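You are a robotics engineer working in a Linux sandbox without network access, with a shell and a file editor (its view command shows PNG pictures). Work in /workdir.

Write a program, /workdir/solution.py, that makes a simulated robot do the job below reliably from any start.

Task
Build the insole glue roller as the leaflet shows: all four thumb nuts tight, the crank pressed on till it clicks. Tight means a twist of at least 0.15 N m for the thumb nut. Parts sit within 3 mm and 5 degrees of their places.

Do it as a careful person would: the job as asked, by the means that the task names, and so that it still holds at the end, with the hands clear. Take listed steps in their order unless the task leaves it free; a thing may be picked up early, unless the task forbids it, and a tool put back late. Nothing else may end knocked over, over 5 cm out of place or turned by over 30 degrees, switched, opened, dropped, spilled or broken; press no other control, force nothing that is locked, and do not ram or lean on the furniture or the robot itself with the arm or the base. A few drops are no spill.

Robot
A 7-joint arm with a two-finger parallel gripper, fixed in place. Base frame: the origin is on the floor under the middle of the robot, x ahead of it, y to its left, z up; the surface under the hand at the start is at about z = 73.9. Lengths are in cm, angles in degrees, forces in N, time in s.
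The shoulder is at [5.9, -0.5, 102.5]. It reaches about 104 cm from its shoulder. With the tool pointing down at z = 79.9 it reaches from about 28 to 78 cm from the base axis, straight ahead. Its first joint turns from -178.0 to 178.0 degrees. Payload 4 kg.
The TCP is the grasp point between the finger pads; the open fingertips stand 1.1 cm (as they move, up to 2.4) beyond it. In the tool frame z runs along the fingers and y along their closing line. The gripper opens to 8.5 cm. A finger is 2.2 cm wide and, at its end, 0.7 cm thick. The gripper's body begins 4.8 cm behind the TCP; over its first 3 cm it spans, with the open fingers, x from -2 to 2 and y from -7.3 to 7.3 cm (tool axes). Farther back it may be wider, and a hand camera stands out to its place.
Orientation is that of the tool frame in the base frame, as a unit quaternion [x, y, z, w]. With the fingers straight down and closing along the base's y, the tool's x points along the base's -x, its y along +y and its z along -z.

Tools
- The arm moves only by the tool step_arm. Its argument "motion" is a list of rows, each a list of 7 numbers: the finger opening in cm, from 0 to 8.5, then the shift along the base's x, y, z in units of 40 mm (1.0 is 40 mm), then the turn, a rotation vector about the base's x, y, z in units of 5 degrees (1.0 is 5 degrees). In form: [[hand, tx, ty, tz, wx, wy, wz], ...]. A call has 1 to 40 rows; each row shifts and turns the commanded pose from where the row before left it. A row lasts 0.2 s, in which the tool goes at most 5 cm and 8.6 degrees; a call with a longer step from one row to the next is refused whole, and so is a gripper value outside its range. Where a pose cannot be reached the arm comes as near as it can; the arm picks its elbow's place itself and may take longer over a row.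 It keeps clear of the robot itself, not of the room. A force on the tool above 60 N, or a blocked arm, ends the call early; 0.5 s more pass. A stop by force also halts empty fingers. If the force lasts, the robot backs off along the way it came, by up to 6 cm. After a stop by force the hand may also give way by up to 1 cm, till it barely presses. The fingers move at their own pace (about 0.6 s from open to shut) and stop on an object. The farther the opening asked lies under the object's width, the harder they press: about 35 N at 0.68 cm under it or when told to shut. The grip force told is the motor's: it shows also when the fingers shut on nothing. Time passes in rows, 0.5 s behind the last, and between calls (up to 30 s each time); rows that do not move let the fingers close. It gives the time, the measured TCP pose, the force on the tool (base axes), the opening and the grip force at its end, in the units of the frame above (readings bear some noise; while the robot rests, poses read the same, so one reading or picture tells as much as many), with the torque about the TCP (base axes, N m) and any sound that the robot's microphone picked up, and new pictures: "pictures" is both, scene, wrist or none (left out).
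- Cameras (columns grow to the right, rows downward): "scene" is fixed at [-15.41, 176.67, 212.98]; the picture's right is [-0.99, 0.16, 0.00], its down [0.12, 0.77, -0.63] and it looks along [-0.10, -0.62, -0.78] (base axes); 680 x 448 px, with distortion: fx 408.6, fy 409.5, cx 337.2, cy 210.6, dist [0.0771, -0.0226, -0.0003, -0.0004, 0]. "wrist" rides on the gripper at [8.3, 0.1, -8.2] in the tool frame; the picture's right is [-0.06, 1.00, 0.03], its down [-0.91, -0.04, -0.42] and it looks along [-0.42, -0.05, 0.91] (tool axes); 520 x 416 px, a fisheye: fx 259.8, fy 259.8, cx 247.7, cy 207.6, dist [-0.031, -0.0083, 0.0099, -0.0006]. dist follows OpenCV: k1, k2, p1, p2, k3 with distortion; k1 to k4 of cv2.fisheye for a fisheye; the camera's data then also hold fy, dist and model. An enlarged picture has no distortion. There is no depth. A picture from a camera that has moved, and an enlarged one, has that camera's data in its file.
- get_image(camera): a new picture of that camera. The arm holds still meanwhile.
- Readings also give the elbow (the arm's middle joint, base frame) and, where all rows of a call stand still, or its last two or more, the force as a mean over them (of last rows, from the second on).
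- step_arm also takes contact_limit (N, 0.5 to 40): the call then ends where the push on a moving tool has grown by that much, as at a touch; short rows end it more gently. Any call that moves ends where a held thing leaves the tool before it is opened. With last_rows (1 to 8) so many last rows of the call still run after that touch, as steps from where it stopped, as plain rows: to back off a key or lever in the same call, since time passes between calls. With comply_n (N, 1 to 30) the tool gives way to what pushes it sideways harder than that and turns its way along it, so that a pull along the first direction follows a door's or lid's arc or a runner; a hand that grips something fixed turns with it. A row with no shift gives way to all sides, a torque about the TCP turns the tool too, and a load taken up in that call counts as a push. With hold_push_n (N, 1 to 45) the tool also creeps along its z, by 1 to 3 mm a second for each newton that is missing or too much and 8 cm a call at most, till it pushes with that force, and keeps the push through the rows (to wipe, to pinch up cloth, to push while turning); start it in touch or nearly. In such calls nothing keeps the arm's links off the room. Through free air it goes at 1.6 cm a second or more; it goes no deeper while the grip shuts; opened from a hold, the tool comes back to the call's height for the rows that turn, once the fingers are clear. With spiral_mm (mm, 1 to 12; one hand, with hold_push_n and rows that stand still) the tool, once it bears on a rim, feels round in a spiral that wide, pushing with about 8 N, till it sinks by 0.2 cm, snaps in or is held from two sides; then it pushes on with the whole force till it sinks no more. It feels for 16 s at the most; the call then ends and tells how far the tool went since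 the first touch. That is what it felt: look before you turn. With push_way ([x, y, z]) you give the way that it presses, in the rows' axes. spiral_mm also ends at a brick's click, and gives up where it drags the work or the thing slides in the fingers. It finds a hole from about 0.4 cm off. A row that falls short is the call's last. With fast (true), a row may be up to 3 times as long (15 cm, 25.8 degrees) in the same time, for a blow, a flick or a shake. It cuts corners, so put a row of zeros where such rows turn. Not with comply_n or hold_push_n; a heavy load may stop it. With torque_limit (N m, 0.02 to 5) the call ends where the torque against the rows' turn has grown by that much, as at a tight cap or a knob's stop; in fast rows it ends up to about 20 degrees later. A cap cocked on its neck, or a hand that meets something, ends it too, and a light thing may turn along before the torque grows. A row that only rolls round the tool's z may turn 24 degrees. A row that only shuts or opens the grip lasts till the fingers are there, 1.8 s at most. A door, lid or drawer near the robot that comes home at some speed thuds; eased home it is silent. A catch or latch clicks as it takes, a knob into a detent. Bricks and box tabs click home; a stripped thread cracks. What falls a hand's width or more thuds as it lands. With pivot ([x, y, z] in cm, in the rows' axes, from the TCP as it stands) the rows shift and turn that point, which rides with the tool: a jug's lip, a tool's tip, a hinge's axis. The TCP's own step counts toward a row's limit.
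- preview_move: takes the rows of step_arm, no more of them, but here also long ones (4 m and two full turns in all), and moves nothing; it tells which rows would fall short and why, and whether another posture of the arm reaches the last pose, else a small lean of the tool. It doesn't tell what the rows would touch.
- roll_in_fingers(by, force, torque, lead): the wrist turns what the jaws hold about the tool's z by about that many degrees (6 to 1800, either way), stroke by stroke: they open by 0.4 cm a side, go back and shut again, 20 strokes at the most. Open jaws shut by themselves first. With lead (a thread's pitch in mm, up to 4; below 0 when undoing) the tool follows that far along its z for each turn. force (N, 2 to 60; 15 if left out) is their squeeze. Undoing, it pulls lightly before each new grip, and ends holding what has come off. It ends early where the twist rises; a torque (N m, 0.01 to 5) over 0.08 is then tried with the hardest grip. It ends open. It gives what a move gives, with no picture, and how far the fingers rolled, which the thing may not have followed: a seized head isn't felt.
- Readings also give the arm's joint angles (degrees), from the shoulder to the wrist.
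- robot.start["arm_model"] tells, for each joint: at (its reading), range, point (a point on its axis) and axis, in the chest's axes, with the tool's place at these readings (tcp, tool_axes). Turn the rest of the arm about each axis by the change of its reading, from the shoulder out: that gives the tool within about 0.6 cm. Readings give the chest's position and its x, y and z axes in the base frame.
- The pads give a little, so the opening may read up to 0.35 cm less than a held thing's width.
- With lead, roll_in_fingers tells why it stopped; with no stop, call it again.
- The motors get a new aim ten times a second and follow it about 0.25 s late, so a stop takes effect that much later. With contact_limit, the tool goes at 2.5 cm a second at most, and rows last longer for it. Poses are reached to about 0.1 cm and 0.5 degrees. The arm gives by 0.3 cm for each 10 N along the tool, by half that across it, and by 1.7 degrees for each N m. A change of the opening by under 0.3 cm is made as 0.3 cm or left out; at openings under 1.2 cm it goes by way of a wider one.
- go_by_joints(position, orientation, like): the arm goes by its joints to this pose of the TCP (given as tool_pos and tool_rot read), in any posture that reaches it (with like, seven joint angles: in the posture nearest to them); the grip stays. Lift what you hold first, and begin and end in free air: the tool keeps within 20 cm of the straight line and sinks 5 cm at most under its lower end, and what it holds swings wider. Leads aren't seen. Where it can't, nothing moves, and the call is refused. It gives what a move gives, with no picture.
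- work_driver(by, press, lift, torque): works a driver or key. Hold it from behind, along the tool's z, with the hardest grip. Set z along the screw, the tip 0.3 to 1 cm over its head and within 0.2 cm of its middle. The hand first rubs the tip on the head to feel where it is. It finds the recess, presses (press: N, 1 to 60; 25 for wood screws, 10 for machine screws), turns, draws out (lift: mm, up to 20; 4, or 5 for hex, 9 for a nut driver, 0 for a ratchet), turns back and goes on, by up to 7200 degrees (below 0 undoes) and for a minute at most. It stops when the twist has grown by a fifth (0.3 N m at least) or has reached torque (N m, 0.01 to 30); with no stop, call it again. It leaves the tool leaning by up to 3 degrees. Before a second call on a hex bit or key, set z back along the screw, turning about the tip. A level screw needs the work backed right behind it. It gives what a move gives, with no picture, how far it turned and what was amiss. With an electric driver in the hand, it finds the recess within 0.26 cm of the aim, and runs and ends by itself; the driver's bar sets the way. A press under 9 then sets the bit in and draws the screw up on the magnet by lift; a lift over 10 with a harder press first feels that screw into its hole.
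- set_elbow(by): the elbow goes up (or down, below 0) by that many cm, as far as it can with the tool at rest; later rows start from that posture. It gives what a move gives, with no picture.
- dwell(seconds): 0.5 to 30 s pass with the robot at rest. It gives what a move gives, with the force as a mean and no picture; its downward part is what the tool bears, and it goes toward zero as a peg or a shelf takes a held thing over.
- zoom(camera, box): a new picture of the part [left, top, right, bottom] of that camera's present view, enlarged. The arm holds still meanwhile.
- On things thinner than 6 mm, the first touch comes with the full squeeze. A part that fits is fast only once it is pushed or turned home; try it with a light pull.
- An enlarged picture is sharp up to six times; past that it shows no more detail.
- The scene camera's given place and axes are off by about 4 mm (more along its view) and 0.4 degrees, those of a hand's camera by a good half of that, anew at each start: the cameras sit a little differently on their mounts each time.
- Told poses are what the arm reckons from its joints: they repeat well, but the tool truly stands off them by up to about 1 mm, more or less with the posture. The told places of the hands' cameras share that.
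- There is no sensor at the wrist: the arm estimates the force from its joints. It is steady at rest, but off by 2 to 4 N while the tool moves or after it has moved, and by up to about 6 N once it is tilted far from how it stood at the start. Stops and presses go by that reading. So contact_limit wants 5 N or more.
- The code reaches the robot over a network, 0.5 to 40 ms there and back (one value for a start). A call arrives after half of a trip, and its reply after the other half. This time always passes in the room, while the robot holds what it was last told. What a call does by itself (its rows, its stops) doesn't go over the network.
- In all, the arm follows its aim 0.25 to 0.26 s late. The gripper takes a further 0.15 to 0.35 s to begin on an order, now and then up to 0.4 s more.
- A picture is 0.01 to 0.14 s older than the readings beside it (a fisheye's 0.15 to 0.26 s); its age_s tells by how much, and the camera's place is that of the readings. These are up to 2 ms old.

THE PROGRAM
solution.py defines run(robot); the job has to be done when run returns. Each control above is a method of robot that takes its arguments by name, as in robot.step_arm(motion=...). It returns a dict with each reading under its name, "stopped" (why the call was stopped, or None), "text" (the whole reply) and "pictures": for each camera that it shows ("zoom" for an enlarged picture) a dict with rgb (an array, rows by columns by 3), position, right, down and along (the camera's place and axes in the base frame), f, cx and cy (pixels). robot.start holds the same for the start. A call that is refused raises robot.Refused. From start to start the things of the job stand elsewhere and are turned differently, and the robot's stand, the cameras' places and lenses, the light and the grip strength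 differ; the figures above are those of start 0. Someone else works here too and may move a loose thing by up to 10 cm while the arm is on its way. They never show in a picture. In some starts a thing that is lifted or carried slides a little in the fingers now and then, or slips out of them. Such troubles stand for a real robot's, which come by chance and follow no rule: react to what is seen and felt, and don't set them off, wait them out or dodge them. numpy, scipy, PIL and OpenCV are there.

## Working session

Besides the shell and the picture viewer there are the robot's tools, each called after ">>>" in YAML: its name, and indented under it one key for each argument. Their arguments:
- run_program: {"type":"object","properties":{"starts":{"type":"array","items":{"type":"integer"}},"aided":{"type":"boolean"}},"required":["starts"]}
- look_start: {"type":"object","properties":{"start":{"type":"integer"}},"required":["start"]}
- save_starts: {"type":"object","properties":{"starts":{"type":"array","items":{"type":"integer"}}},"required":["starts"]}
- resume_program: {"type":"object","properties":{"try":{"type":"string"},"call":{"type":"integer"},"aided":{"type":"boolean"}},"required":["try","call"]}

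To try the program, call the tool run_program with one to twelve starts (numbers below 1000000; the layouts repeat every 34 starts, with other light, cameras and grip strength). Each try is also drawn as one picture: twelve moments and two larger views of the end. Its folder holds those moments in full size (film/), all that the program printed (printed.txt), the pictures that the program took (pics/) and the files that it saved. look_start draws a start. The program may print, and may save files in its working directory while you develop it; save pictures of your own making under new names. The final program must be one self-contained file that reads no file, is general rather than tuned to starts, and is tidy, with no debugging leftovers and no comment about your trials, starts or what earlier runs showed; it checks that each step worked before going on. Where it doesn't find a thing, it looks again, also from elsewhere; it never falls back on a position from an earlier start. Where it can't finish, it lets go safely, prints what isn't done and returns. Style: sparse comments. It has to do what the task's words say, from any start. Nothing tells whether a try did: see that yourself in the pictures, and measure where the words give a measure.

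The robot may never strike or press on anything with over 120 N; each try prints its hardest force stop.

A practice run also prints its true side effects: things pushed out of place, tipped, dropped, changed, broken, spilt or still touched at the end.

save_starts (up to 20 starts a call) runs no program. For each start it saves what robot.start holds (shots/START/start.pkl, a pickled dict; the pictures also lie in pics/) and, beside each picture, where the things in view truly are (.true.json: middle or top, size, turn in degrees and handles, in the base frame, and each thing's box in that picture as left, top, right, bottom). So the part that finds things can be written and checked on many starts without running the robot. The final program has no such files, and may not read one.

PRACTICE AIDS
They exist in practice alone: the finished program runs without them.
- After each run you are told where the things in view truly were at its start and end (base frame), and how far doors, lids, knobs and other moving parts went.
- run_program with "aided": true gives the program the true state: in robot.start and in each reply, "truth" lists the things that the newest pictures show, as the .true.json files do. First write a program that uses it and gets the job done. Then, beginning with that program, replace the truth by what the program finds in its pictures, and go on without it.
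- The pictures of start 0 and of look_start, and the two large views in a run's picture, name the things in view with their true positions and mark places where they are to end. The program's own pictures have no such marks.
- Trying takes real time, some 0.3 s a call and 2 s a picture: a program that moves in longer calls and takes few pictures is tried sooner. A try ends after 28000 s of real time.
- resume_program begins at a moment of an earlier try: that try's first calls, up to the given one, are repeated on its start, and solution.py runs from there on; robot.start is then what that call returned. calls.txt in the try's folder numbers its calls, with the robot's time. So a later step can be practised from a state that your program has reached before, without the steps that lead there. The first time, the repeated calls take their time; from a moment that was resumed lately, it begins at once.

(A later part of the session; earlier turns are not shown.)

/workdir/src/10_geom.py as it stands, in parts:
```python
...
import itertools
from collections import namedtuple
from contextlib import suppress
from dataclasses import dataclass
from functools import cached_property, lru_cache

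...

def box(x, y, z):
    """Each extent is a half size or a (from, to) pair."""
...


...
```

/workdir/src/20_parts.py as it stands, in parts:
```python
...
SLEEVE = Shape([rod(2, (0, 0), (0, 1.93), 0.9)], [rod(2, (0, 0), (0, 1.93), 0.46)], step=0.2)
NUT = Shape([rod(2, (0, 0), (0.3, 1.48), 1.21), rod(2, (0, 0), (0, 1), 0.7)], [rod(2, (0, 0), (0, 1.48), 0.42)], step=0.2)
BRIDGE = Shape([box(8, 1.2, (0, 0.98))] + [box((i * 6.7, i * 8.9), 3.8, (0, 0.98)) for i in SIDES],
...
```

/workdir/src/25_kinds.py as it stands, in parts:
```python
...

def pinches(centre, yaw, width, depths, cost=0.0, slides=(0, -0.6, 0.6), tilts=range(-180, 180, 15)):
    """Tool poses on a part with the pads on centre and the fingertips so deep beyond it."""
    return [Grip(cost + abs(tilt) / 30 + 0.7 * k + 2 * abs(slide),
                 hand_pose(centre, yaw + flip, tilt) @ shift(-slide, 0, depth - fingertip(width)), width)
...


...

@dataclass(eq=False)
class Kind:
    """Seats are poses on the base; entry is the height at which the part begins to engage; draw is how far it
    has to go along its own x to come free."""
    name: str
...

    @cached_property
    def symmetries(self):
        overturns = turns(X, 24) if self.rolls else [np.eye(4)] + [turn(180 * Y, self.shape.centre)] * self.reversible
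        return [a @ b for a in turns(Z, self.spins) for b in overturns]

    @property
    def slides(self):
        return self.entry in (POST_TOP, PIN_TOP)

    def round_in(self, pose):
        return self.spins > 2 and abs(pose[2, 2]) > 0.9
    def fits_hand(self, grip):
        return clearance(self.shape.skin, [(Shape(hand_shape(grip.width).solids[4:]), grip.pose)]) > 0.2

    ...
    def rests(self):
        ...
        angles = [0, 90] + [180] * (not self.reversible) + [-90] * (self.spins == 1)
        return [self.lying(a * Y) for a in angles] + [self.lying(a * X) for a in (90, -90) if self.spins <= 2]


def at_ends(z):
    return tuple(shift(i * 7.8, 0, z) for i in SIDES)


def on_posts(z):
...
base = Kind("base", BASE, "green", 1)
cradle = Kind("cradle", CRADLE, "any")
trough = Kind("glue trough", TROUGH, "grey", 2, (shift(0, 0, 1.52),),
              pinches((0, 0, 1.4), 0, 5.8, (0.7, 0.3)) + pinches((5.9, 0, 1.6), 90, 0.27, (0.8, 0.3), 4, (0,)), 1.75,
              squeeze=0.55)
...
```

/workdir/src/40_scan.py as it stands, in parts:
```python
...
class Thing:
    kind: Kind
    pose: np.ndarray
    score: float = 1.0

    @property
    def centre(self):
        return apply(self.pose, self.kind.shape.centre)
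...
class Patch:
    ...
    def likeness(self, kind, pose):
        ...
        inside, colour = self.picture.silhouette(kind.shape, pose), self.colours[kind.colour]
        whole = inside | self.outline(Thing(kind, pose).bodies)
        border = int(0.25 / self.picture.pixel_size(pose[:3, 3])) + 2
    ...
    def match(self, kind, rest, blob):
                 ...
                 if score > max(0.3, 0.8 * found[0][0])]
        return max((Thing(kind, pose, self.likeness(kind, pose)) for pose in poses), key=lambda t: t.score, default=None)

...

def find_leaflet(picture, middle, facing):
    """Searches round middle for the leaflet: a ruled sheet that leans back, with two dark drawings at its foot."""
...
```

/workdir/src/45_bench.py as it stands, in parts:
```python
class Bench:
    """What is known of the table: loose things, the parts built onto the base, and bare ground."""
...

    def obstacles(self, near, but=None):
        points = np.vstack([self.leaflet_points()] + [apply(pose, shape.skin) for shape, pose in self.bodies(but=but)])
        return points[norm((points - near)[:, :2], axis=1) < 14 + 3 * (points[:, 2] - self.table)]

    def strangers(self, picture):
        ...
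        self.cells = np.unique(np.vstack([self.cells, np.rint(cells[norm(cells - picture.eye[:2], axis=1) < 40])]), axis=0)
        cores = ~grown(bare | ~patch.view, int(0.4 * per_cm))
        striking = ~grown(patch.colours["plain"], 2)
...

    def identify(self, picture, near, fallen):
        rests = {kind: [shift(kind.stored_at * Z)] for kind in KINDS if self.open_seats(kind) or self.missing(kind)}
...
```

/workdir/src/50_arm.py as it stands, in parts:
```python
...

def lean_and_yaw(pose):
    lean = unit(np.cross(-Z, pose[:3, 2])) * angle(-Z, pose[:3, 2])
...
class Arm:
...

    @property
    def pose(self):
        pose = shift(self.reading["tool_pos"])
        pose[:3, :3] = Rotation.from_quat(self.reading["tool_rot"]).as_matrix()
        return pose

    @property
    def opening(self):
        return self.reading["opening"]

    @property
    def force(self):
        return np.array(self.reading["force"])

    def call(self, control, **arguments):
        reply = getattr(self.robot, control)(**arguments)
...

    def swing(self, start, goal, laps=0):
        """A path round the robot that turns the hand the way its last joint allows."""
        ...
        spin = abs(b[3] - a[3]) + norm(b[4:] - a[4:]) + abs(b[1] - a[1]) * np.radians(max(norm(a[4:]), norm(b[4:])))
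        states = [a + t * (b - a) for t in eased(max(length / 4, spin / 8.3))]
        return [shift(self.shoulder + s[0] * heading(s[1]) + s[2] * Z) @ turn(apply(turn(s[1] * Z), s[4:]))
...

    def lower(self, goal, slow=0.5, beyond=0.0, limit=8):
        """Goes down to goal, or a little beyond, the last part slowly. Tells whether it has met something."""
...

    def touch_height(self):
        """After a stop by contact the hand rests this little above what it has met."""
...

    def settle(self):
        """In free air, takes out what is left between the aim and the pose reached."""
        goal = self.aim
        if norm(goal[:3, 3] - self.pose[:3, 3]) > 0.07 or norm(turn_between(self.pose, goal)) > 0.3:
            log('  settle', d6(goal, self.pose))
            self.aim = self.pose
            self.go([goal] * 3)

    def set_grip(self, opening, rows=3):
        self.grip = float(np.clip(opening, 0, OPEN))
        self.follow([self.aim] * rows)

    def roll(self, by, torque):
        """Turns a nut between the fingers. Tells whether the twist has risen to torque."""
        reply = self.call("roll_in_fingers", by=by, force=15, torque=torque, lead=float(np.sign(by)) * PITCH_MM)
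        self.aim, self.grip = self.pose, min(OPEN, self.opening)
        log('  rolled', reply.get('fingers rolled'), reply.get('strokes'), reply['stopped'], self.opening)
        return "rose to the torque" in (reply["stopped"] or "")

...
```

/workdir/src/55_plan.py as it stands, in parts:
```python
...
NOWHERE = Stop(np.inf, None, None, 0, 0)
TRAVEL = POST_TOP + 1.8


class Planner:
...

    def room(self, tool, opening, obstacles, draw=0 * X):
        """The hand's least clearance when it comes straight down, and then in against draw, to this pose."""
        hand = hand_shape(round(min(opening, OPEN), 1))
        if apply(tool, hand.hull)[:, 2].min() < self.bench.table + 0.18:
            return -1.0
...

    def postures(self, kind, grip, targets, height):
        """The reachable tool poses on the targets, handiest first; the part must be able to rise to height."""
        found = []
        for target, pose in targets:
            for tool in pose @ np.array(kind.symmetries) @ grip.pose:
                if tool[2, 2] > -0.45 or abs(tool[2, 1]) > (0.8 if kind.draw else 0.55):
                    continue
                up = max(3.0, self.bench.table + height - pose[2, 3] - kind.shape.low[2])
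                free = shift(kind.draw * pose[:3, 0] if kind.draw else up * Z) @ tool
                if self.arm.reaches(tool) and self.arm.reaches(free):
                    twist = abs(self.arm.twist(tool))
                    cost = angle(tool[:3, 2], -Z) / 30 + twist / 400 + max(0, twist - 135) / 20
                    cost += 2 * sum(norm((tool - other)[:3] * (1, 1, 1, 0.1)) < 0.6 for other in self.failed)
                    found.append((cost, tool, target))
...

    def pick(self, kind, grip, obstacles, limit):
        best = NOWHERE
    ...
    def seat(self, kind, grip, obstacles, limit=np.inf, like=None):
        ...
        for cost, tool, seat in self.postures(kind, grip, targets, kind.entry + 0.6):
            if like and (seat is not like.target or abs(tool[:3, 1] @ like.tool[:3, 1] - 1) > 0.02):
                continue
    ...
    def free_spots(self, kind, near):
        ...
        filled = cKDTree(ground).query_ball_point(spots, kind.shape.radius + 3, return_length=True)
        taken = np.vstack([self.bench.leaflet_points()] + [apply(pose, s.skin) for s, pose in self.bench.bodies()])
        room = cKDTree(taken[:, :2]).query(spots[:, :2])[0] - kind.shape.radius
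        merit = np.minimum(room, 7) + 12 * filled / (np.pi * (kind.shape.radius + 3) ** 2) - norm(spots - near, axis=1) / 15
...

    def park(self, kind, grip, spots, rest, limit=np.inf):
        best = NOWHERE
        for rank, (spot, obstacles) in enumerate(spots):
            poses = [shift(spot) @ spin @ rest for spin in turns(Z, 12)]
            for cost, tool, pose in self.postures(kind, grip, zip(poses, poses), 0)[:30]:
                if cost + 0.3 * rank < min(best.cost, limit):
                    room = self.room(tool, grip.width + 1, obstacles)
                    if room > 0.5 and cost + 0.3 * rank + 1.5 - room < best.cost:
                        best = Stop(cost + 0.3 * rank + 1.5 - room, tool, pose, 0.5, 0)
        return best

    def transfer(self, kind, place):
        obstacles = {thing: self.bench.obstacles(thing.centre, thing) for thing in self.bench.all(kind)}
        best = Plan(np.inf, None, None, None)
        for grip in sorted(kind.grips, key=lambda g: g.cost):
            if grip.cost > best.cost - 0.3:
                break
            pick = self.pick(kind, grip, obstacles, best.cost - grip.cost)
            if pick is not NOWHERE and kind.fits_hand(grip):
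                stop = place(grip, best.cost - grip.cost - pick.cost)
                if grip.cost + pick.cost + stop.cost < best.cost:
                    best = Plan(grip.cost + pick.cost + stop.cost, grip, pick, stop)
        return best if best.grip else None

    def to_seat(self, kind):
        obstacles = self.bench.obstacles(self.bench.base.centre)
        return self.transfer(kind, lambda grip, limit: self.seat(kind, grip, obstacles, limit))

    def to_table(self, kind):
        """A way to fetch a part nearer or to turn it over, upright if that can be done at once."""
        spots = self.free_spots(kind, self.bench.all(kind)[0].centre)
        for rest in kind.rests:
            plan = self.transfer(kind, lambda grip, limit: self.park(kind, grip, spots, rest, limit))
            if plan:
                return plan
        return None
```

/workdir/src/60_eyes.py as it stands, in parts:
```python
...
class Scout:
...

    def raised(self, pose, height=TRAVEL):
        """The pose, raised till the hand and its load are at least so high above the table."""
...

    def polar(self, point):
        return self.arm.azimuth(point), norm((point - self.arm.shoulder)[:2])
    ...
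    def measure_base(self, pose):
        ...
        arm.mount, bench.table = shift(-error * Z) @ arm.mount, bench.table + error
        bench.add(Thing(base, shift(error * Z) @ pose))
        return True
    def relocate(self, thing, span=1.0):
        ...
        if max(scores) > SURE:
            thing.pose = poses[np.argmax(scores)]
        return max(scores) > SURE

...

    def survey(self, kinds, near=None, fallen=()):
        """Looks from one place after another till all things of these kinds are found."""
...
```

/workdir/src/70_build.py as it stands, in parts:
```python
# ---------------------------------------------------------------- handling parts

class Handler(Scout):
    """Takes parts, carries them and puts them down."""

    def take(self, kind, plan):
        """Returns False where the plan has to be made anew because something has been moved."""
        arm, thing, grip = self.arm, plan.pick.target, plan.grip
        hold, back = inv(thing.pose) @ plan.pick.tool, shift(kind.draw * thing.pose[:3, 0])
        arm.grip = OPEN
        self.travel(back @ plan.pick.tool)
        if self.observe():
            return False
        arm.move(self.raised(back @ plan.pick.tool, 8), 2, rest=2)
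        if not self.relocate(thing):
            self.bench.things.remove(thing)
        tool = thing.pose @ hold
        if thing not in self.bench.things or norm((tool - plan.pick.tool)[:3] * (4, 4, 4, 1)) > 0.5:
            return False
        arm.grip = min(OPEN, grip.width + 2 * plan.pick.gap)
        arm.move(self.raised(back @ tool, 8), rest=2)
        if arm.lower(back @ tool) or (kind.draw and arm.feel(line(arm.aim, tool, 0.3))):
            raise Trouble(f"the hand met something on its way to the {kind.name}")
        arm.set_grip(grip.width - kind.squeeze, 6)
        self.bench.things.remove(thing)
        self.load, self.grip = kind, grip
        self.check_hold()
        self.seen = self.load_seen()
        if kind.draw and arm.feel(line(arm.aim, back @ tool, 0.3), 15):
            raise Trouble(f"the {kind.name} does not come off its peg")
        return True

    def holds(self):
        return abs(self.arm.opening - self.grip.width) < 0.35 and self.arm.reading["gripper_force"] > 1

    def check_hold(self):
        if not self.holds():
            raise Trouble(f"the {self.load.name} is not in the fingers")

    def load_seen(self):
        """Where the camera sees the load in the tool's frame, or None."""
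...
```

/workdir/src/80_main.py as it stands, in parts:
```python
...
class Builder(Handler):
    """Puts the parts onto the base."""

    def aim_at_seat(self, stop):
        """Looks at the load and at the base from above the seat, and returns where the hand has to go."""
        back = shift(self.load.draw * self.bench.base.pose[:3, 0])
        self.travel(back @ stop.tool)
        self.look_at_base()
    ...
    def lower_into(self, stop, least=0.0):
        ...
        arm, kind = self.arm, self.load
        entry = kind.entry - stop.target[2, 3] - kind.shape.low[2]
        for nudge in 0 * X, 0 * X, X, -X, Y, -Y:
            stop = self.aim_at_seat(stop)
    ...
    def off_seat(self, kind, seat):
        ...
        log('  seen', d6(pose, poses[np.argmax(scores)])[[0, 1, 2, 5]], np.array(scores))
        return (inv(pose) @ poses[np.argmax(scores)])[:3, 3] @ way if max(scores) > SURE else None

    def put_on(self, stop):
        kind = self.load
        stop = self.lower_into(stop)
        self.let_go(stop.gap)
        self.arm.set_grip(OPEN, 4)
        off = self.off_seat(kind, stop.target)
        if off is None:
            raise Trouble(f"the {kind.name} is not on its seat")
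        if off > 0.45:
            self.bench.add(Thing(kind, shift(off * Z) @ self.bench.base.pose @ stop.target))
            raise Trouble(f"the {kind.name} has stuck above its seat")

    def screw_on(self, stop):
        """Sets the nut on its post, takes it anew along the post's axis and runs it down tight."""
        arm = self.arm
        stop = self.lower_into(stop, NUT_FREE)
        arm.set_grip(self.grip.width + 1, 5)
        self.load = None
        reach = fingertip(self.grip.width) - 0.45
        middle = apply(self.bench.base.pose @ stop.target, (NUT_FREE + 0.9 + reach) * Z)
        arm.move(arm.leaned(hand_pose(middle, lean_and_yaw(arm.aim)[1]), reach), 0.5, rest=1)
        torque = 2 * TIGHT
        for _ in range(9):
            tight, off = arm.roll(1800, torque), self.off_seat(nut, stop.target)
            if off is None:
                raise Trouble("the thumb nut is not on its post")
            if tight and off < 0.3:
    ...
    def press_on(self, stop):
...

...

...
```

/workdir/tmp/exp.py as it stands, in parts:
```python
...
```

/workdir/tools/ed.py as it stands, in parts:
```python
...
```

```bash
cd /workdir && cp -r src tmp/src_019 && PYTHONPATH=tools python - <<'E'
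from ed import *
sub('20','NUT = Shape([rod(2, (0, 0), (0.3, 1.48), 1.21), rod(2, (0, 0), (0, 1), 0.7)], [rod(2, (0, 0), (0, 1.48), 0.42)], step=0.2)',
 'NUT = Shape([rod(2, (0, 0), (0.35, 1.48), 1.21), rod(2, (0, 0), (0, 1), 0.78)], [rod(2, (0, 0), (0, 1.48), 0.42)],\n            step=0.2)')
cut('10','    @cached_property\n    def probes','    @cached_property\n    def skin','''    @cached_property
    def probes(self):
        """A few points spread through the body's bulk."""
        points = np.random.default_rng(0).uniform(self.low, self.high, (4000, 3))
        depth = self.distance(points)
        return scattered(points[depth < max(-0.51, 0.7 * np.median(depth[depth < 0]))], self.centre, 24)

''')
sub('10','def box(x, y, z):','''def scattered(points, first, count):
    """So many of the points, each as far as can be from first and from the others."""
    gaps, chosen = norm(points - first, axis=1), []
    for _ in range(count):
        chosen.append(points[gaps.argmax()])
        gaps = np.minimum(gaps, norm(points - chosen[-1], axis=1))
    return np.array(chosen)


def box(x, y, z):''')
sub('25','''def pinches(centre, yaw, width, depths, cost=0.0, slides=(0, -0.6, 0.6), tilts=range(-180, 180, 15)):
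    """Tool poses on a part with the pads on centre and the fingertips so deep beyond it."""
''','''def pinches(centre, yaw, width, depths, cost=0.0, slides=(0, -0.4, 0.4, -0.85, 0.85)):
    """Tool poses on a part with the pads on centre and the fingertips so deep beyond it."""
    tilts = [*range(-180, 180, 15), -8, -4, 4, 8]
''','''        return clearance(self.shape.skin, [(Shape(hand_shape(grip.width).solids[4:]), grip.pose)]) > 0.2''',
'''        return clearance(self.shape.skin, [(hand_shape(grip.width + 0.4), grip.pose)]) > 0.1''',
'''cradle = Kind("cradle", CRADLE, "any")
''','''cradle = Kind("cradle", CRADLE, "any")
stand = Kind("crank's stand", STAND, "any")
''')
sub('40','''    pose: np.ndarray
    score: float = 1.0
''','''    pose: np.ndarray
    table: float
    score: float = 1.0
    checked: bool = False
''','''@dataclass(eq=False)
class Thing:
''','''@dataclass(eq=False)
class Thing:
    """A thing is checked when there is no doubt on which face it lies."""
''','''    @property
    def bodies(self):
        hung = self.kind is crank and self.pose[2, 2] > 0.999
        return [(self.kind.shape, self.pose)] + [(STAND, self.pose @ STAND_UNDER_CRANK)] * int(hung)
''','''    @property
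    def hung(self):
        return bool(self.kind is crank and self.pose[2, 2] > 0.9 and self.pose[2, 3] > self.table + 4)

    @property
    def draw(self):
        return self.hung * self.kind.draw * self.pose[:3, 0]

    @property
    def bodies(self):
        return [(self.kind.shape, self.pose)] + [(STAND, self.pose @ STAND_UNDER_CRANK)] * self.hung
''','Thing(kind, pose).bodies','Thing(kind, pose, self.table).bodies',
'''        return max((Thing(kind, pose, self.likeness(kind, pose)) for pose in poses), key=lambda t: t.score, default=None)''',
'''        things = [Thing(kind, pose, self.table, self.likeness(kind, pose)) for pose in poses]
        return max(things, key=lambda t: t.score, default=None)''',
'''def find_leaflet(''','''def swarm(views, shape, near, table):
    """Poses of any attitude in which a shape keeps within the masks of the (picture, mask) views."""
    rng = np.random.default_rng(0)
    points = np.vstack([scattered(shape.skin, shape.centre, 30), shape.probes[:10]]) - shape.centre
    outside = [cv2.distanceTransform((~mask).astype(np.uint8), cv2.DIST_L2, 3) * picture.pixel_size(near)
               for picture, mask in views]

    def misses(centres, attitudes, cap):
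        placed = centres[:, None] + points @ attitudes.transpose(0, 2, 1)
        gaps = [picture.lookup(far, picture.project(placed)) for (picture, _), far in zip(views, outside)]
        return np.log1p(np.array(gaps) / cap).mean((0, 2)) + np.maximum(table - placed[..., 2].min(1), 0)

    centres = near + rng.normal(size=(1600, 3)) * (2, 2, 5) * rng.uniform(0, 1.5, (1600, 1))
    attitudes = Rotation.from_quat(rng.normal(size=(1600, 4))).as_matrix()
    for size, keep in (1.2, 600), (0.7, 200), (0.4, 60), (0.2, 30), (0.1, 16):
        cost = misses(centres, attitudes, size)
        for _ in range(int(25 / np.sqrt(size))):
            steps = rng.normal(size=(2, len(cost), 3)) * rng.uniform(0, size, (2, len(cost), 1))
            trial = centres + steps[0], Rotation.from_rotvec(1.5 * steps[1] / shape.radius).as_matrix() @ attitudes
            new = misses(*trial, size)
            better = new < cost
            centres[better], attitudes[better], cost[better] = trial[0][better], trial[1][better], new[better]
        centres, attitudes = (values[np.argsort(cost)[:keep]] for values in (centres, attitudes))
    vectors = Rotation.from_matrix(attitudes).as_rotvec(degrees=True)
    return [shift(centre) @ turn(vector) @ shift(-shape.centre) for centre, vector in zip(centres, vectors)]


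def likeliest(pictures, kind, poses, table, others):
    """The thing, from about these poses or turned over, that accounts best for the edges in the pictures."""
    shape = kind.shape

    def settled(pose):
        pose = fit(pictures, shape, pose, (1, 1, 1, 15, 15, 15), reaches=(0.6, 0.35, 0.2, 0.1), others=others)
        up = min((pose[:3, :3] @ rest[2, :3] for rest in kind.rests @ np.array(kind.symmetries)[:, None]
                  for rest in rest), key=lambda v: -v[2])
        flat = turn(unit(np.cross(up, Z)) * angle(up, Z), apply(pose, shape.centre)) @ pose
        if kind.rolls and angle(up, Z) < 9:
            flat = shift(flat[:3, 3]) @ turn(bearing(flat[:3, 0]) * Z)
        height = apply(flat, shape.hull)[:, 2].min() - table
        if angle(up, Z) < 9 and height < 0.3:
            return fit(pictures, shape, shift(-height * Z) @ flat, (1, 1, 0, 0, 0, 5), others=others)
        return pose

    def evidence(pose):
        edges = [picture.edges_of(shape, pose, others)[:2] for picture in pictures]
        return sum(len(e[0]) * (picture.agreement(*e, 0.1)[0] - 0.45) for picture, e in zip(pictures, edges))

    best = max(map(settled, poses), key=evidence)
    overturns = [a @ b for a in turns(Z, 2) for b in turns(Y, 4) + [turn(90 * X), turn(-90 * X)]]
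    best = max((settled(best @ shift(shape.centre) @ way @ shift(-shape.centre)) for way in overturns), key=evidence)
    return Thing(kind, best, table, np.median([picture.support(shape, best, others, 0.15) for picture in pictures]), True)


def find_leaflet(''')
sub('45','''    def obstacles(self, near, but=None):
        points = np.vstack([self.leaflet_points()] + [apply(pose, shape.skin) for shape, pose in self.bodies(but=but)])
        return points[norm((points - near)[:, :2], axis=1) < 14 + 3 * (points[:, 2] - self.table)]
''','''    def points(self, but=None):
        return np.vstack([self.leaflet_points()] + [apply(pose, shape.skin) for shape, pose in self.bodies(but=but)])

    def obstacles(self, near, but=None):
        points = self.points(but)
        return points[norm((points - near)[:, :2], axis=1) < 14 + 3 * (points[:, 2] - self.table)]

    def skyline(self):
        """A function that gives the safe height at points. Loose parts may have been moved anywhere."""
        def cells(points):
            return tuple(np.clip(points[:, :2] + 150, 0, 299).astype(int).T)

        tops = [thing.hull[:, 2].max() for thing in self.things if thing.kind.seats and not thing.hung]
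        unseen = OVER_PARTS if sum(map(self.missing, KINDS)) > 1 else 2
        heights, points = np.full((300, 300), max(tops + [self.table + unseen])), self.points()
        np.maximum.at(heights, cells(points), points[:, 2])
        heights = cv2.dilate(heights, cv2.getStructuringElement(cv2.MORPH_ELLIPSE, (7, 7))) + HEADROOM
        return lambda places: heights[cells(places)]

    def seat_under(self, thing):
        """The open seat on which a thing has come to sit, or None. A nut stops where its thread begins."""
        for seat in self.open_seats(thing.kind):
            for off in inv(self.base.pose @ seat) @ thing.pose @ np.array(thing.kind.symmetries):
                if (norm(off[:2, 3]) < 0.35 and off[2, 3] < 0.4 + NUT_FREE * (thing.kind is nut)
                        and off[2, 2] > 0.98 and off[0, 0] > 0.98):
                    return seat
        return None

    def stain(self, picture, kind):
        """The mask of what has this kind's colour and belongs to no known thing."""
        patch = Patch(picture, self.table, self.leaflet, self.ground)
        mask = patch.colours[kind.colour] & patch.view
        owners = np.zeros(mask.shape, int)
        for number, body in enumerate(sorted(self.bodies(picture.eye, 55), key=lambda b: b[1][2, 3]), 1):
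            owners[picture.silhouette(*body)] = number
        alike = np.bincount(owners.ravel(), mask.ravel() - 0.4 * patch.view.ravel()) > 0
        return mask & ~grown(alike[owners] & (owners > 0), 2)

    def blots(self, picture, mask, weights=1.0):
        """The outlines on the table of the mask's sizeable pieces, largest first."""
        per_cm = picture.f / (picture.eye[2] - self.table)
        labels = cv2.connectedComponents((~grown(~mask, int(0.4 * per_cm))).astype(np.uint8))[1]
        sizes = np.bincount(labels.ravel(), (weights * mask).ravel()) / per_cm ** 2
        outlines = [picture.on_level(np.argwhere(labels == k)[:, ::-1], self.table)
                    for k in np.argsort(-sizes) if k and sizes[k] > 0.7]
        return [outline for outline in outlines if angle(outline.mean(0) - picture.eye, -Z) < 42]
''')
cut('45','        cores = ~grown','    def identify','''        return self.blots(picture, patch.view & ~bare, 0.02 + ~grown(patch.colours["plain"], 2))

''')
sub('45','class Bench:','''HEADROOM = 1.8
OVER_PARTS, OVER_POSTS, OVER_LEAFLET = 8.0, POST_TOP + HEADROOM, 36.0


class Bench:''')
cut('50','    def settle','    def set_grip','''    def settle(self):
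        """In free air the aim follows the pose reached, so that no drift builds up; a little is only friction."""
        drifted = norm(self.aim[:3, 3] - self.pose[:3, 3]) > 0.25 or norm(turn_between(self.pose, self.aim)) > 1.2
        self.aim = between(self.aim, self.pose, [1 if drifted else 0.3])[0]

    @property
    def contorted(self):
        return abs(self.reading["joint angles"][2]) > 100

    def straighten(self):
        """Takes the same pose in the plain posture, with the elbow up."""
        like = [self.azimuth(self.wrist(self.pose)), 30, 0, 80, 0, 60, self.twist(self.pose)]
        with suppress(self.robot.Refused):
            self.call("go_by_joints", position=self.reading["tool_pos"], orientation=self.reading["tool_rot"],
                      like=[float(value) for value in like])
            self.aim = self.pose

''')
sub('50','def swing(self, start, goal, laps=0):','def swing(self, start, goal, pace, laps):','eased(max(length / 4, spin / 8.3))','eased(max(length / pace, spin / 8.3))')
E
grep -n "TRAVEL" src/*.py | wc -l; python - <<'E'
import glob,re,numpy as np
J=[]
for f in glob.glob('/workdir/runs/019_*/trace.txt'):
    j=[eval(m.group(1)) for l in open(f) for m in [re.search(r'(\[(?:-?[\d.]+, ){6}-?[\d.]+\])',l)] if m]
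    j=np.array(j); print(f.split('/')[-2],j.min(0),j.max(0))
E
```

```text
4
019_start27 [ -62.9  -12.5   -8.3   33.   -64.7  -57.  -175.8] [ 91.9  67.8 118.7 139.8   9.9  93.  130.4]
019_start9 [  -2.7    0.9   -6.9   13.4  -52.3   23.2 -175.8] [106.9  76.2  70.7 128.1   6.3 105.6 131.1]
019_start21 [ -44.3    2.9  -60.    11.3   -2.8   42.5 -138.1] [ 56.7  75.4   7.3 103.1  42.  102.4 128.3]
019_start1 [ -19.4  -62.3  -33.1   33.   -45.4   15.7 -124. ] [175.7  66.2 121.9 119.3  75.6  92.8 135.5]
019_start23 [  13.2   -8.7  -27.3    9.8  -39.4  -30.  -165.6] [ 93.   73.5  44.7 127.4  19.1 113.2 130.2]
019_start30 [ -94.4  -14.4  -43.7   13.4  -44.8   12.6 -129.7] [ 36.1  77.5  54.1 117.6  31.5 103.8 117.2]
019_start10 [ -22.6  -12.8  -69.2   12.8  -20.4   23.6 -161.5] [ 81.7  80.9  26.7 116.2  51.6 104.4 120.7]
019_start32 [ -39.5  -10.9  -59.6   13.1  -27.7  -31.6 -175.2] [ 78.3  79.3  42.3 124.7  42.4 106.9 109.2]
```

```bash
cd /workdir && PYTHONPATH=tools python - <<'E'
from ed import *
cut('40','        up = min((pose','        height = apply(flat','''        up = max(kind.ups @ pose[:3, :3].T, key=lambda v: v[2])
        flat = turn(unit(np.cross(up, Z)) * angle(up, Z), apply(pose, shape.centre)) @ pose
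''')
sub('40','if angle(up, Z) < 9 and height','if angle(up, Z) < 11 and height')
sub('25','''for a in (90, -90) if self.spins <= 2]
''','''for a in (90, -90) if self.spins <= 2]

    @cached_property
    def ups(self):
        """The directions in the part that can point up when it lies on the table."""
        return np.array([(rest @ symmetry)[2, :3] for rest in self.rests for symmetry in self.symmetries])
''')
sub('55','TRAVEL = POST_TOP + 1.8\n','',
'''                    cost += 2 * sum(''','''                    cost += abs(norm(self.arm.wrist(tool) - self.arm.shoulder) - 52) / 60
                    cost += 2 * sum(''',
'''    def postures(self, kind, grip, targets, height):
        """The reachable tool poses on the targets, handiest first; the part must be able to rise to height."""
        found = []
        for target, pose in targets:
''','''    def postures(self, kind, grip, targets):
        """The tool poses in reach, handiest first, for targets that are given with a pose and a way to come free."""
        found = []
        for target, pose, way in targets:
''','''                up = max(3.0, self.bench.table + height - pose[2, 3] - kind.shape.low[2])
                free = shift(kind.draw * pose[:3, 0] if kind.draw else up * Z) @ tool
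                if self.arm.reaches(tool) and self.arm.reaches(free):''','''                if self.arm.reaches(tool) and self.arm.reaches(shift(way) @ tool, 0.5):''')
cut('55','    def pick(','            if like and','''    def pick(self, kind, grip, obstacles, least, limit):
        best, targets = NOWHERE, [(thing, thing.pose, thing.draw if thing.hung else 3 * Z) for thing in obstacles]
        for cost, tool, thing in self.postures(kind, grip, targets):
            for gap, extra in (0.6, 0), (0.3, 0.6):
                if cost + extra < min(best.cost, limit):
                    room = self.room(tool, grip.width + 2 * gap, obstacles[thing], thing.draw)
                    total = cost + extra + 2 * (1.5 - room) + 20 * max(0, 0.25 - room)
                    if room > least and total < best.cost:
                        best = Stop(total, tool, thing, gap, 0)
        return best

    def seat(self, kind, grip, obstacles, limit=np.inf, like=None):
        """Where the hand cannot go all the way, it lets the part slide the last bit."""
        best, draw = NOWHERE, kind.draw * self.bench.base.pose[:3, 0]
        targets = [(seat, self.bench.base.pose @ seat, draw if kind.draw else max(1.5, kind.entry + 0.4 - seat[2, 3]) * Z)
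                   for seat in self.bench.open_seats(kind)]
        for cost, tool, seat in self.postures(kind, grip, targets):
''')
sub('55','max(1.5, kind.entry + 0.4 - seat[2, 3]) * Z','max(1.5, kind.way_in(seat) + 0.4) * Z',
'''        taken = np.vstack([self.bench.leaflet_points()] + [apply(pose, s.skin) for s, pose in self.bench.bodies()])
        room = cKDTree(taken[:, :2])''','''        room = cKDTree(self.bench.points()[:, :2])''')
sub('25','''    def round_in(''','''    def way_in(self, seat):
        """How far above its seat the part begins to engage."""
        return self.entry - seat[2, 3] - self.shape.low[2]

    def round_in(''')
cut('55','    def park(','','''    def park(self, kind, grip, spots, rest, limit=np.inf):
        """Where the fingers stand out under the part, it is let go just above the table."""
        best = NOWHERE
        for rank, (spot, obstacles) in enumerate(spots):
            poses = [shift(spot) @ spin @ rest for spin in turns(Z, 1 if kind.round_in(rest) else 12)]
            for cost, tool, pose in self.postures(kind, grip, [(pose, pose, 3 * Z) for pose in poses])[:30]:
                drop = max(0, 0.2 - self.over_table(tool, grip.width))
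                cost += 0.3 * rank + 6 * drop
                if drop < 0.75 and cost < min(best.cost, limit):
                    room = self.room(shift(drop * Z) @ tool, grip.width + 1, obstacles)
                    if room > 0.5 and cost + 1.5 - room < best.cost:
                        best = Stop(cost + 1.5 - room, tool, pose, 0.5, drop)
        return best

    def transfer(self, things, least, place):
        """The best plan for one of the things; least is the room that the hand needs where it takes it."""
        kind, best = things[0].kind, Plan(np.inf, None, None, None)
        obstacles = {thing: self.bench.obstacles(thing.centre, thing) for thing in things}
        for grip in sorted(kind.grips, key=lambda g: g.cost):
            if grip.cost > best.cost - 0.5:
                break
            pick = self.pick(kind, grip, obstacles, least, best.cost - grip.cost)
            if pick is not NOWHERE and kind.fits_hand(grip):
                stop = place(kind, grip, limit=best.cost - grip.cost - pick.cost)
                if grip.cost + pick.cost + stop.cost < best.cost:
                    best = Plan(grip.cost + pick.cost + stop.cost, grip, pick, stop)
        return best if best.grip else None

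    def to_seat(self, things):
        return self.transfer(things, 0.25, partial(self.seat, obstacles=self.bench.obstacles(self.bench.base.centre)))

    def to_table(self, things):
        """A way to fetch a part nearer or to turn it over, upright if that can be done at once."""
        spots = self.free_spots(things[0].kind, things[0].centre)
        plans = (self.transfer(things, -0.1, partial(self.park, spots=spots, rest=rest)) for rest in things[0].kind.rests)
        return next(filter(None, plans), None)


''')
sub('55','''    def room(self''','''    def over_table(self, tool, opening):
        return apply(tool, hand_shape(round(min(opening, OPEN), 1)).hull)[:, 2].min() - self.bench.table

    def room(self''','''        if apply(tool, hand.hull)[:, 2].min() < self.bench.table + 0.18:''','''        if self.over_table(tool, opening) < 0.18:''')
sub('10','cached_property, lru_cache','cached_property, lru_cache, partial')
cut('60','    def raised(','    def polar','''    def outline(self):
        """Points all over the hand and its load, in the tool's frame."""
        points = hand_shape(round(self.arm.grip, 1)).hull
        return np.vstack([points, apply(inv(self.grip.pose), self.load.shape.skin)]) if self.load else points

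    def raised(self, pose, height=OVER_POSTS):
        """The pose, raised till the hand and its load are at least so high above the table."""
        lowest = apply(self.arm.leaned(pose), self.outline())[:, 2].min()
        return shift(max(0, self.bench.table + height - lowest) * Z) @ pose

    def route(self, goal, laps=0):
        """A load is carried low, so that it cannot fall far, and rises only over what stands in the way."""
        arm, skyline, points = self.arm, self.bench.skyline(), self.outline()
        path = arm.swing(arm.aim, goal, 3, laps) if self.load else arm.swing(self.raised(arm.aim), goal, 4, laps)
        for pose, _ in itertools.product(path, range(2)):
            placed = apply(arm.leaned(pose), points)
            lift = (skyline(placed) - placed[:, 2]).max()
            pose[2, 3] += lift if self.load else max(lift, 0)
        index = np.arange(len(path))
        heights = (np.array(path)[:, 2, 3] - 7 * np.abs(index - index[:, None])).max(1)
        path = [shift((z - pose[2, 3]) * Z) @ pose for z, pose in zip(heights, path)]
        return line(arm.aim, path[0], 2.5) + path + line(path[-1], goal, 3) + [goal] * 2

    def travel(self, goal, height=OVER_POSTS):
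        """Goes to so high above goal, over the posts and the leaflet."""
        arm, goal = self.arm, self.raised(goal, height)
        if arm.contorted and not self.load:
            arm.follow(line(arm.aim, self.raised(arm.aim, OVER_LEAFLET), 3))
            arm.straighten()
        path = self.route(goal)
        if abs(arm.twist(goal)) > 140 and not arm.can_follow(path):
            other_way = self.route(goal, -np.sign(arm.twist(goal)))
            path = other_way if arm.can_follow(other_way) else path
        arm.go(path)
        arm.settle()

    def camera_at(self, eye, yaw, tilt):
        pose = hand_pose(0 * Z, yaw, tilt)
        return shift(eye - apply(pose, self.arm.mount[:3, 3])) @ pose

    def station(self, azimuth, distance, height=42, tilt=18):
        """Puts the camera above a place on the table; a place near the robot is seen from a little farther out."""
        out = np.clip(distance, 47, 78)
        eye = self.arm.shoulder * (X + Y) + out * heading(azimuth) + (self.bench.table + height) * Z
        self.arm.grip = OPEN
        self.travel(self.camera_at(eye, azimuth, tilt + 1.3 * (distance - out)))

''')
sub('60','bench.add(Thing(base, shift(error * Z) @ pose))','bench.add(Thing(base, shift(error * Z) @ pose, bench.table))')
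cut('60','    def survey(','','''    def examine(self, kind, near):
        """Looks at a place from several sides for a part in any attitude."""
        arm, bench, views, pictures = self.arm, self.bench, [], []
        sides = arm.azimuth(near) + np.arange(-150, 151, 30)
        poses = [self.camera_at(near + 17 * heading(side) + 27 * Z, side, -13) for side in sides]
        poses = [pose for pose in poses if arm.reaches(pose, -6)] or poses[:2] + poses[-2:]
        arm.grip = OPEN
        for pick in np.unique(np.rint(np.linspace(0, len(poses) - 1, 4)).astype(int)):
            with suppress(Trouble):
                self.travel(poses[pick])
            wide = arm.look()
            mask = bench.stain(wide, kind)
            places = wide.on_level(np.argwhere(~grown(~mask, 2))[:, ::-1], near[2])
            places = places[norm(places - near, axis=1) < kind.shape.radius + 5]
            if len(places):
                views.append((wide, grown(mask, 1) | ~wide.unblocked))
                pictures.append(arm.zoom(places, 20))
        if len(views) > 1:
            poses = swarm(views, kind.shape, near, bench.table)
            thing = likeliest(pictures, kind, poses, bench.table, bench.bodies(near, 16))
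            log('  examined', kind.name, near, len(views), thing.centre, angle(thing.pose[:3, 2], Z), thing.score)
            if thing.score > SURE:
                bench.add(thing)

    def survey(self, kinds, first=()):
        """Goes from one view of the table to the next, as long as a thing of these kinds is missing."""
        middle = self.arm.azimuth(self.bench.base.centre)
        places = [*map(self.polar, first)] + [(middle + swing, distance) for swing, distance in (
            (0, 46), (30, 46), (-33, 46), (-30, 68), (0, 68), (30, 68), (16, 38), (-16, 38), (-55, 38), (-52, 60),
            (-42, 78), (-16, 78), (16, 78), (52, 60), (60, 38))]
        for place in places:
            if any(map(self.bench.missing, kinds)):
                with suppress(Trouble):
                    self.station(*place)
                yield

    def take_stock(self):
        for _ in self.survey(KINDS):
            self.observe()
        for thing in self.bench.things:
            thing.checked = True

    def search(self, kind):
        """Looks for a lost part, which may lie on any face, on other things or on the base."""
        bench, tried = self.bench, []
        for _ in self.survey([kind], [self.arm.aim[:3, 3], bench.base.centre]):
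            self.observe([kind])
            picture = bench.missing(kind) and self.arm.look()
            for outline in bench.blots(picture, bench.stain(picture, kind))[:3] if picture else ():
                near = outline.mean(0)
                near += (picture.eye - near) * (0.2 if bench.on_base(near) else 0.04)
                if bench.missing(kind) and all(norm(near - other) > 5 for other in tried):
                    tried.append(near)
                    self.examine(kind, near)


''')
sub('60','''            thing.pose = poses[np.argmax(scores)]
''','''            before, thing.pose = thing.centre, poses[np.argmax(scores)]
            thing.checked &= norm(thing.centre - before) < 0.7
''')
sub('45','''    def seat_under(''','''    def on_base(self, point):
        local = apply(inv(self.base.pose), point)
        return (np.abs(local - BASE.centre) < BASE.high - BASE.centre + 1.5)[:2].all()

    def seat_under(''')
open('/workdir/src/70_build.py','w').write('''# ---------------------------------------------------------------- handling parts

class Handler(Scout):
    """Takes parts, carries them and puts them down."""

    def take(self, plan):
        """Returns False where the plan has to be made anew because something has been moved."""
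        arm, bench, thing, grip = self.arm, self.bench, plan.pick.target, plan.grip
        kind, hold, back = thing.kind, inv(thing.pose) @ plan.pick.tool, shift(thing.draw)
        arm.grip = OPEN
        self.travel(back @ plan.pick.tool)
        if self.observe():
            return False
        height = OVER_POSTS if bench.on_base(thing.centre) else OVER_PARTS
        arm.move(self.raised(back @ plan.pick.tool, height), 2, rest=2)
        if not self.relocate(thing):
            bench.things.remove(thing)
        tool = thing.pose @ hold
        if thing not in bench.things or norm((tool - plan.pick.tool)[:3] * (4, 4, 4, 1)) > 0.5:
            return False
        self.planner.failed.append(tool)
        thing.checked = False
        arm.grip = min(OPEN, grip.width + 2 * plan.pick.gap)
        above = shift(2 * unit(Z - tool[2, 1] * tool[:3, 1])) @ back @ tool
        arm.move(self.raised(above, height), rest=2)
        if arm.lower(back @ tool, above) or (thing.hung and arm.feel(line(arm.aim, tool, 0.3))):
            raise Trouble(f"the hand met something on its way to the {kind.name}")
        arm.set_grip(grip.width - kind.squeeze, 6)
        bench.things.remove(thing)
        bench.things += [Thing(stand, pose, bench.table) for _, pose in thing.bodies[1:] if not bench.all(stand)]
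        self.load, self.grip = kind, grip
        self.check_hold()
        self.planner.failed.pop()
        self.seen = self.load_seen()
        if thing.hung and arm.feel(line(arm.aim, back @ tool, 0.3), 15):
            raise Trouble(f"the {kind.name} does not come off its peg")
        return True

    def holds(self):
        """A soft part hardly shows in the grip force; then the camera tells."""
        if abs(self.arm.opening - self.grip.width) > 0.35:
            return False
        return self.arm.reading["gripper_force"] > 2 or self.load_seen(0.7) is not None

    def check_hold(self):
        if not self.holds():
            raise Trouble(f"the {self.load.name} is not in the fingers")

    def load_seen(self, least=0.45):
        """Where the camera sees the load in the tool's frame, or None."""
        arm, shape = self.arm, self.load.shape
        pose, axes = arm.pose @ inv(self.grip.pose), arm.pose[:3, :3]
        picture = arm.zoom(apply(pose, shape.hull), 25)
        slid = picture.search(shape, pose, lattice(0.12, 1.5 * axes[:, 0], 1.5 * axes[:, 2]),
                              np.outer(np.arange(-30, 31, 3), axes[:, 1]), 0.15)[1]
        slack = (0.5, 0.1, 0.5, 0 if self.load.rolls else 1, 10, 0.3)
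        poses = [fit([picture], shape, start, slack, axes) for start in (pose, slid)]
        scores = [picture.support(shape, found) + 0.06 * (found is poses[0]) for found in poses]
        seen = poses[np.argmax(scores)]
        log('  inhand', apply(inv(arm.pose) @ seen, shape.centre) - apply(inv(arm.pose) @ pose, shape.centre), turn_between(pose, seen) @ axes, np.array(scores), arm.opening, arm.reading['gripper_force'])
        return inv(arm.pose) @ seen if max(scores) > least else None

    def look_at_load(self):
        """Corrects the grip by how far the part has slid since it was last seen. Slides go mostly downward,
        and the camera judges depth poorly."""
        self.check_hold()
        shape, before, now = self.load.shape, self.seen, self.load_seen()
        if before is None or now is None:
            self.seen = before if now is None else now
            return
        centre, tip = apply(before, shape.centre), turn_between(before, now)[1]
        tip *= abs(tip) > 1 + 6 / shape.radius
        tipped = turn(tip * Y, (fingertip(self.grip.width) - 0.6) * Z)
        up, ray = self.arm.pose[2, :3], unit(centre - self.arm.mount[:3, 3])
        likely = 0.08 ** 2 * np.diag(X + Z) + 0.5 ** 2 * np.outer(up, up)
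        noise = 0.04 ** 2 * np.eye(3) + (0.8 / shape.radius) ** 2 * np.outer(ray, ray)
        slide = likely @ np.linalg.solve(likely + noise, apply(now, shape.centre) - apply(tipped, centre))
        if norm(slide) > 0.1 or tip:
            log('  SLID', slide, tip)
            self.seen = now
            self.grip = self.grip._replace(pose=self.grip.pose @ inv(shift(slide) @ tipped))

    def look_at_base(self):
        """Follows the base if it has moved; small differences are more likely errors of the single view."""
        thing = self.bench.base
        old = thing.pose
        if not (self.relocate(thing, 0.6) or self.relocate(thing, 11)):
            raise Trouble("the base is not where it was")
        log('  base', d6(old, thing.pose)[[0, 1, 5]])
        if norm(thing.hull - apply(old, BASE.hull), axis=1).max() < 0.35:
            thing.pose = old

    def let_go(self, gap):
        arm = self.arm
        arm.set_grip(max(arm.opening, self.grip.width if self.load else 0) + 2 * gap, 5)
        self.load = None
        arm.move(shift(1.5 * Z) @ arm.aim, 0.6)
        arm.move(self.raised(arm.aim), 2)

    def set_down(self, stop):
        arm, kind = self.arm, self.load
        pose = stop.tool @ inv(self.grip.pose)
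        self.travel(stop.tool, 3)
        self.look_at_load()
        arm.move(self.raised(pose @ self.grip.pose, 2), 1)
        arm.lower(pose @ self.grip.pose, beyond=-stop.drop or 0.3, limit=6)
        self.check_hold()
        self.let_go(stop.gap)
        self.bench.add(Thing(kind, stop.target, self.bench.table, checked=not stop.drop))

    def free_hand(self):
        """After trouble: puts down what the fingers still hold, or else opens them, and lifts the hand."""
        arm, kind = self.arm, self.load
        for rest in kind.rests if kind else ():
            with suppress(Trouble):
                self.check_hold()
                stop = self.planner.park(kind, self.grip, self.planner.free_spots(kind, arm.aim[:3, 3]), rest)
                if stop is not NOWHERE:
                    self.set_down(stop)
            if not self.load:
                break
        with suppress(Trouble):
            self.let_go(0.4)


''')
cut('50','    def lower(','    def touch_height','''    def lower(self, goal, via=None, slow=0.5, beyond=0.0, limit=8):
        """Goes down to goal, or a little beyond, the last part slowly. Tells whether it has met something."""
        path = [self.aim] if via is None else line(self.aim, via, 0.5)
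        end = shift(-beyond * Z) @ goal
        near = between(end, path[-1], [min(1, (slow + max(beyond, 0)) / (path[-1][2, 3] - end[2, 3]))])[0]
        return self.feel(path + line(path[-1], near, 0.5) + line(near, end, 0.16), limit)

''')
sub('80','''        entry = kind.entry - stop.target[2, 3] - kind.shape.low[2]
''','''        entry = kind.way_in(stop.target)
''','if max(scores) > SURE else None','if max(scores) > 0.66 else None')
cut('80','    def put_on(','        torque = 2 * TIGHT','''    def put_on(self, stop):
        stop = self.lower_into(stop, NUT_FREE * (self.load is nut))
        self.let_go(stop.gap)

    def mount(self, stop):
        """Brings the load onto its seat and sees that it sits there."""
        kind, bench = self.load, self.bench
        if kind is crank:
            self.press_on(stop)
        else:
            self.put_on(stop)
        self.arm.set_grip(OPEN, 4)
        off = self.off_seat(kind, stop.target)
        if off is None or off > 0.45 + NUT_FREE * (kind is nut):
            raise Trouble(f"the {kind.name} does not sit on its seat")

    def tighten(self, seat):
        """Takes a nut that sits on its post along the post's axis and runs it down tight."""
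        arm, reach = self.arm, fingertip(2.4) - 0.45
        middle = apply(self.bench.base.pose @ seat, (NUT_FREE + 0.9 + reach) * Z)
        tool = arm.leaned(hand_pose(middle, lean_and_yaw(arm.aim)[1]), reach)
        arm.grip = 3.4
        self.travel(tool)
        off = self.off_seat(nut, seat)
        if off is None or arm.lower(shift(min(0, off - NUT_FREE) * Z) @ tool):
            raise Trouble("a thumb nut cannot be taken on its post")
''')
sub('80','''        kind, bench = self.load, self.bench
        if kind is crank''','''        kind = self.load
        if kind is crank''','''        self.off_seat(crank, stop.target)
''','','''self.off_seat(nut, stop.target)''','self.off_seat(nut, seat)','''            if "snap" in arm.heard or "click" in arm.heard:''','''            if arm.clicked:''')
sub('50','''    def call(self''','''    @property
    def clicked(self):
        return "snap" in self.heard or "click" in self.heard

    def call(self''')
cut('80','    def build_in(','def run(','''    def bring(self, kind):
        """Does the next thing that it takes to get a part of this kind onto a seat. Returns the seat once it is on."""
        bench, planner = self.bench, self.planner
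        if bench.missing(kind) > self.given_up[kind] or not bench.all(kind):
            self.search(kind)
            self.given_up[kind] = bench.missing(kind)
        things = [thing for thing in bench.all(kind) if bench.on_base(thing.centre)] or bench.all(kind)
        if not things:
            raise Stuck(f"no {kind.name} is to be seen")
        for thing in things:
            seat = bench.seat_under(thing)
            if not thing.checked:
                bench.things.remove(thing)
                return self.examine(kind, thing.centre)
            if seat is not None and (kind is not crank or self.arm.clicked):
                bench.things.remove(thing)
                return seat
        direct = planner.to_seat(things)
        plan = direct or planner.to_table(things)
        if not plan:
            for thing in things:
                thing.checked = False
            raise Stuck(f"the {kind.name} cannot be got at")
        log(kind.name, 'direct' if direct else 'RELAY', 'cost', plan.grip.cost, plan.pick.cost, plan.place.cost, 'w', plan.grip.width, 'tilt', angle(plan.pick.tool[:3, 2], -Z), angle(plan.place.tool[:3, 2], -Z), 'drop', plan.place.drop)
        if not self.take(plan):
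            return None
        if not direct:
            return self.set_down(plan.place)
        self.mount(plan.place)
        return plan.place.target

    def build_in(self, kind):
        stuck = 0
        for _ in range(30):
            try:
                seat = self.bring(kind)
                if seat is not None:
                    if kind is nut:
                        self.tighten(seat)
                    return self.bench.built.append((kind, seat))
            except Trouble as trouble:
                log('TROUBLE', trouble)
                stuck += isinstance(trouble, Stuck)
                if stuck > 1:
                    raise
                self.free_hand()
        raise Trouble(f"the {kind.name} does not go on")

    def build(self):
        self.find_base()
        self.take_stock()
        log('missing', [k.name for k in KINDS if self.bench.missing(k)])
        for kind in ORDER:
            self.arm.heard = ""
            while self.bench.open_seats(kind):
                self.build_in(kind)


''')
sub('80','TRAVEL + 10','OVER_POSTS + 10','''    """Puts the parts onto the base."""
''','''    """Puts the parts onto the base."""

    def __init__(self, robot):
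        super().__init__(robot)
        self.given_up = Counter()
''')
sub('10','import namedtuple','import Counter, namedtuple')
sub('50','''def lean_and_yaw''','''class Stuck(Trouble):
    """There is no next step."""


def lean_and_yaw''')
E
sed -i 's/Thing(KN\[n\],p,c)/Thing(KN[n],p,st["table"],c,True)/' tools/devwrap.py; sed -i "s/Thing(KN\[n\],p,s)/Thing(KN[n],p,st['table'],s,True)/" tools/off.py; sed -i "s/@shift(0,1.45,0)))/@shift(0,1.45,0),tab))/" tmp/t_reach.py; : > tmp/exp.py; sh tools/b.sh
cat > tmp/t_seats.py <<'E'
exec(open('/workdir/tmp/t_reach.py').read().split("if __name__")[0])
for s in range(34):
    b,a,_=layout(s); pl=Planner(a,b); B=b.base.pose; out=[]
    for k in ORDER:
        for seat in k.seats:
            keep=b.built; b.built=[x for x in keep if x[0] is not k]+[(k,x) for x in k.seats if x is not seat]
            ob=b.obstacles(B[:3,3]); best=(np.inf,None,None)
            for g in sorted(k.grips,key=lambda g:g.cost):
                if g.cost>best[0]: break
                st=pl.seat(k,g,ob)
                if st.cost+g.cost<best[0] and k.fits_hand(g) and (k.stored_at or pl.over_table(shift(b.table*Z)@g.pose,g.width+.6)>.18): best=(st.cost+g.cost,g,st)
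            if best[1] is None: out.append(k.name+' NONE')
            elif best[0]>3: out.append(f"{k.name.split()[0]} {best[0]:.1f} w{best[1].width} t{angle(best[2].tool[:3,2],-Z):.0f} d{best[2].drop}")
            b.built=keep+[(k,seat)]
    print(s,round(norm((B[:3,3]-a.shoulder)[:2])),out,flush=True)
E
time python tmp/t_seats.py
```

```text
0 51 ['bearing 3.2 w7.58 t0 d0.6', 'bearing 3.2 w7.58 t0 d0.6']
1 62 ['bottom 3.6 w7.58 t30 d0', 'middle 4.1 w7.58 t30 d0', 'bearing 3.4 w7.58 t0 d0.6', 'bearing 3.1 w7.58 t0 d0.6']
2 58 ['bearing 3.4 w7.58 t0 d0.6', 'bearing 3.3 w7.58 t0 d0.6']
3 52 ['bearing 3.3 w7.58 t0 d0.6', 'bearing 3.3 w7.58 t0 d0.6']
4 56 ['bearing 3.1 w7.58 t0 d0.6', 'bearing 3.3 w7.58 t0 d0.6']
5 48 ['bearing 3.4 w7.58 t0 d0.6', 'bearing 3.2 w7.58 t0 d0.6']
6 53 ['bearing 3.3 w7.58 t0 d0.6', 'bearing 3.3 w7.58 t0 d0.6']
7 41 ['bearing 3.4 w7.58 t0 d0.6', 'bearing 3.4 w7.58 t0 d0.6']
8 48 ['bearing 3.3 w7.58 t0 d0.6', 'bearing 3.2 w7.58 t0 d0.6']
9 56 ['bearing 3.4 w7.58 t0 d0.6', 'bearing 3.3 w7.58 t0 d0.6']
10 67 ['bearing 3.5 w7.58 t0 d0.6', 'bearing 3.5 w7.58 t0 d0.6']
11 54 ['bearing 3.3 w7.58 t0 d0.6', 'bearing 3.4 w7.58 t0 d0.6']
12 52 ['bearing 3.3 w7.58 t0 d0.6', 'bearing 3.2 w7.58 t0 d0.6']
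13 58 ['bearing 3.4 w7.58 t0 d0.6', 'bearing 3.3 w7.58 t0 d0.6']
14 55 ['bearing 3.3 w7.58 t0 d0.6', 'bearing 3.3 w7.58 t0 d0.6']
15 52 ['bearing 3.3 w7.58 t0 d0.6', 'bearing 3.3 w7.58 t0 d0.6']
16 47 ['bearing 3.3 w7.58 t0 d0.6', 'bearing 3.3 w7.58 t0 d0.6']
17 60 ['bearing 3.4 w7.58 t0 d0.6', 'bearing 3.3 w7.58 t0 d0.6']
18 46 ['bearing 3.3 w7.58 t0 d0.6', 'bearing 3.3 w7.58 t0 d0.6']
19 55 ['bearing 3.1 w7.58 t0 d0.6', 'bearing 3.3 w7.58 t0 d0.6', 'crank 3.1 w2.2 t45 d0']
20 53 ['bearing 3.3 w7.58 t0 d0.6', 'bearing 3.3 w7.58 t0 d0.6']
21 70 ['bottom 4.1 w7.58 t30 d0', 'bottom 4.2 w7.58 t30 d0', 'middle 3.9 w1.78 t4 d1.2', 'middle 3.9 w1.78 t4 d1.2', 'bearing 4.0 w1.78 t4 d0.9', 'bearing 3.9 w1.78 t4 d0.9', 'top 5.8 w2.2 t0 d0']
22 56 ['bearing 3.2 w7.58 t0 d0.6', 'bearing 3.3 w7.58 t0 d0.6']
Still running in the background as job /tmp/bash_jobs.1000/1527cd117895 (pid 4870).
```

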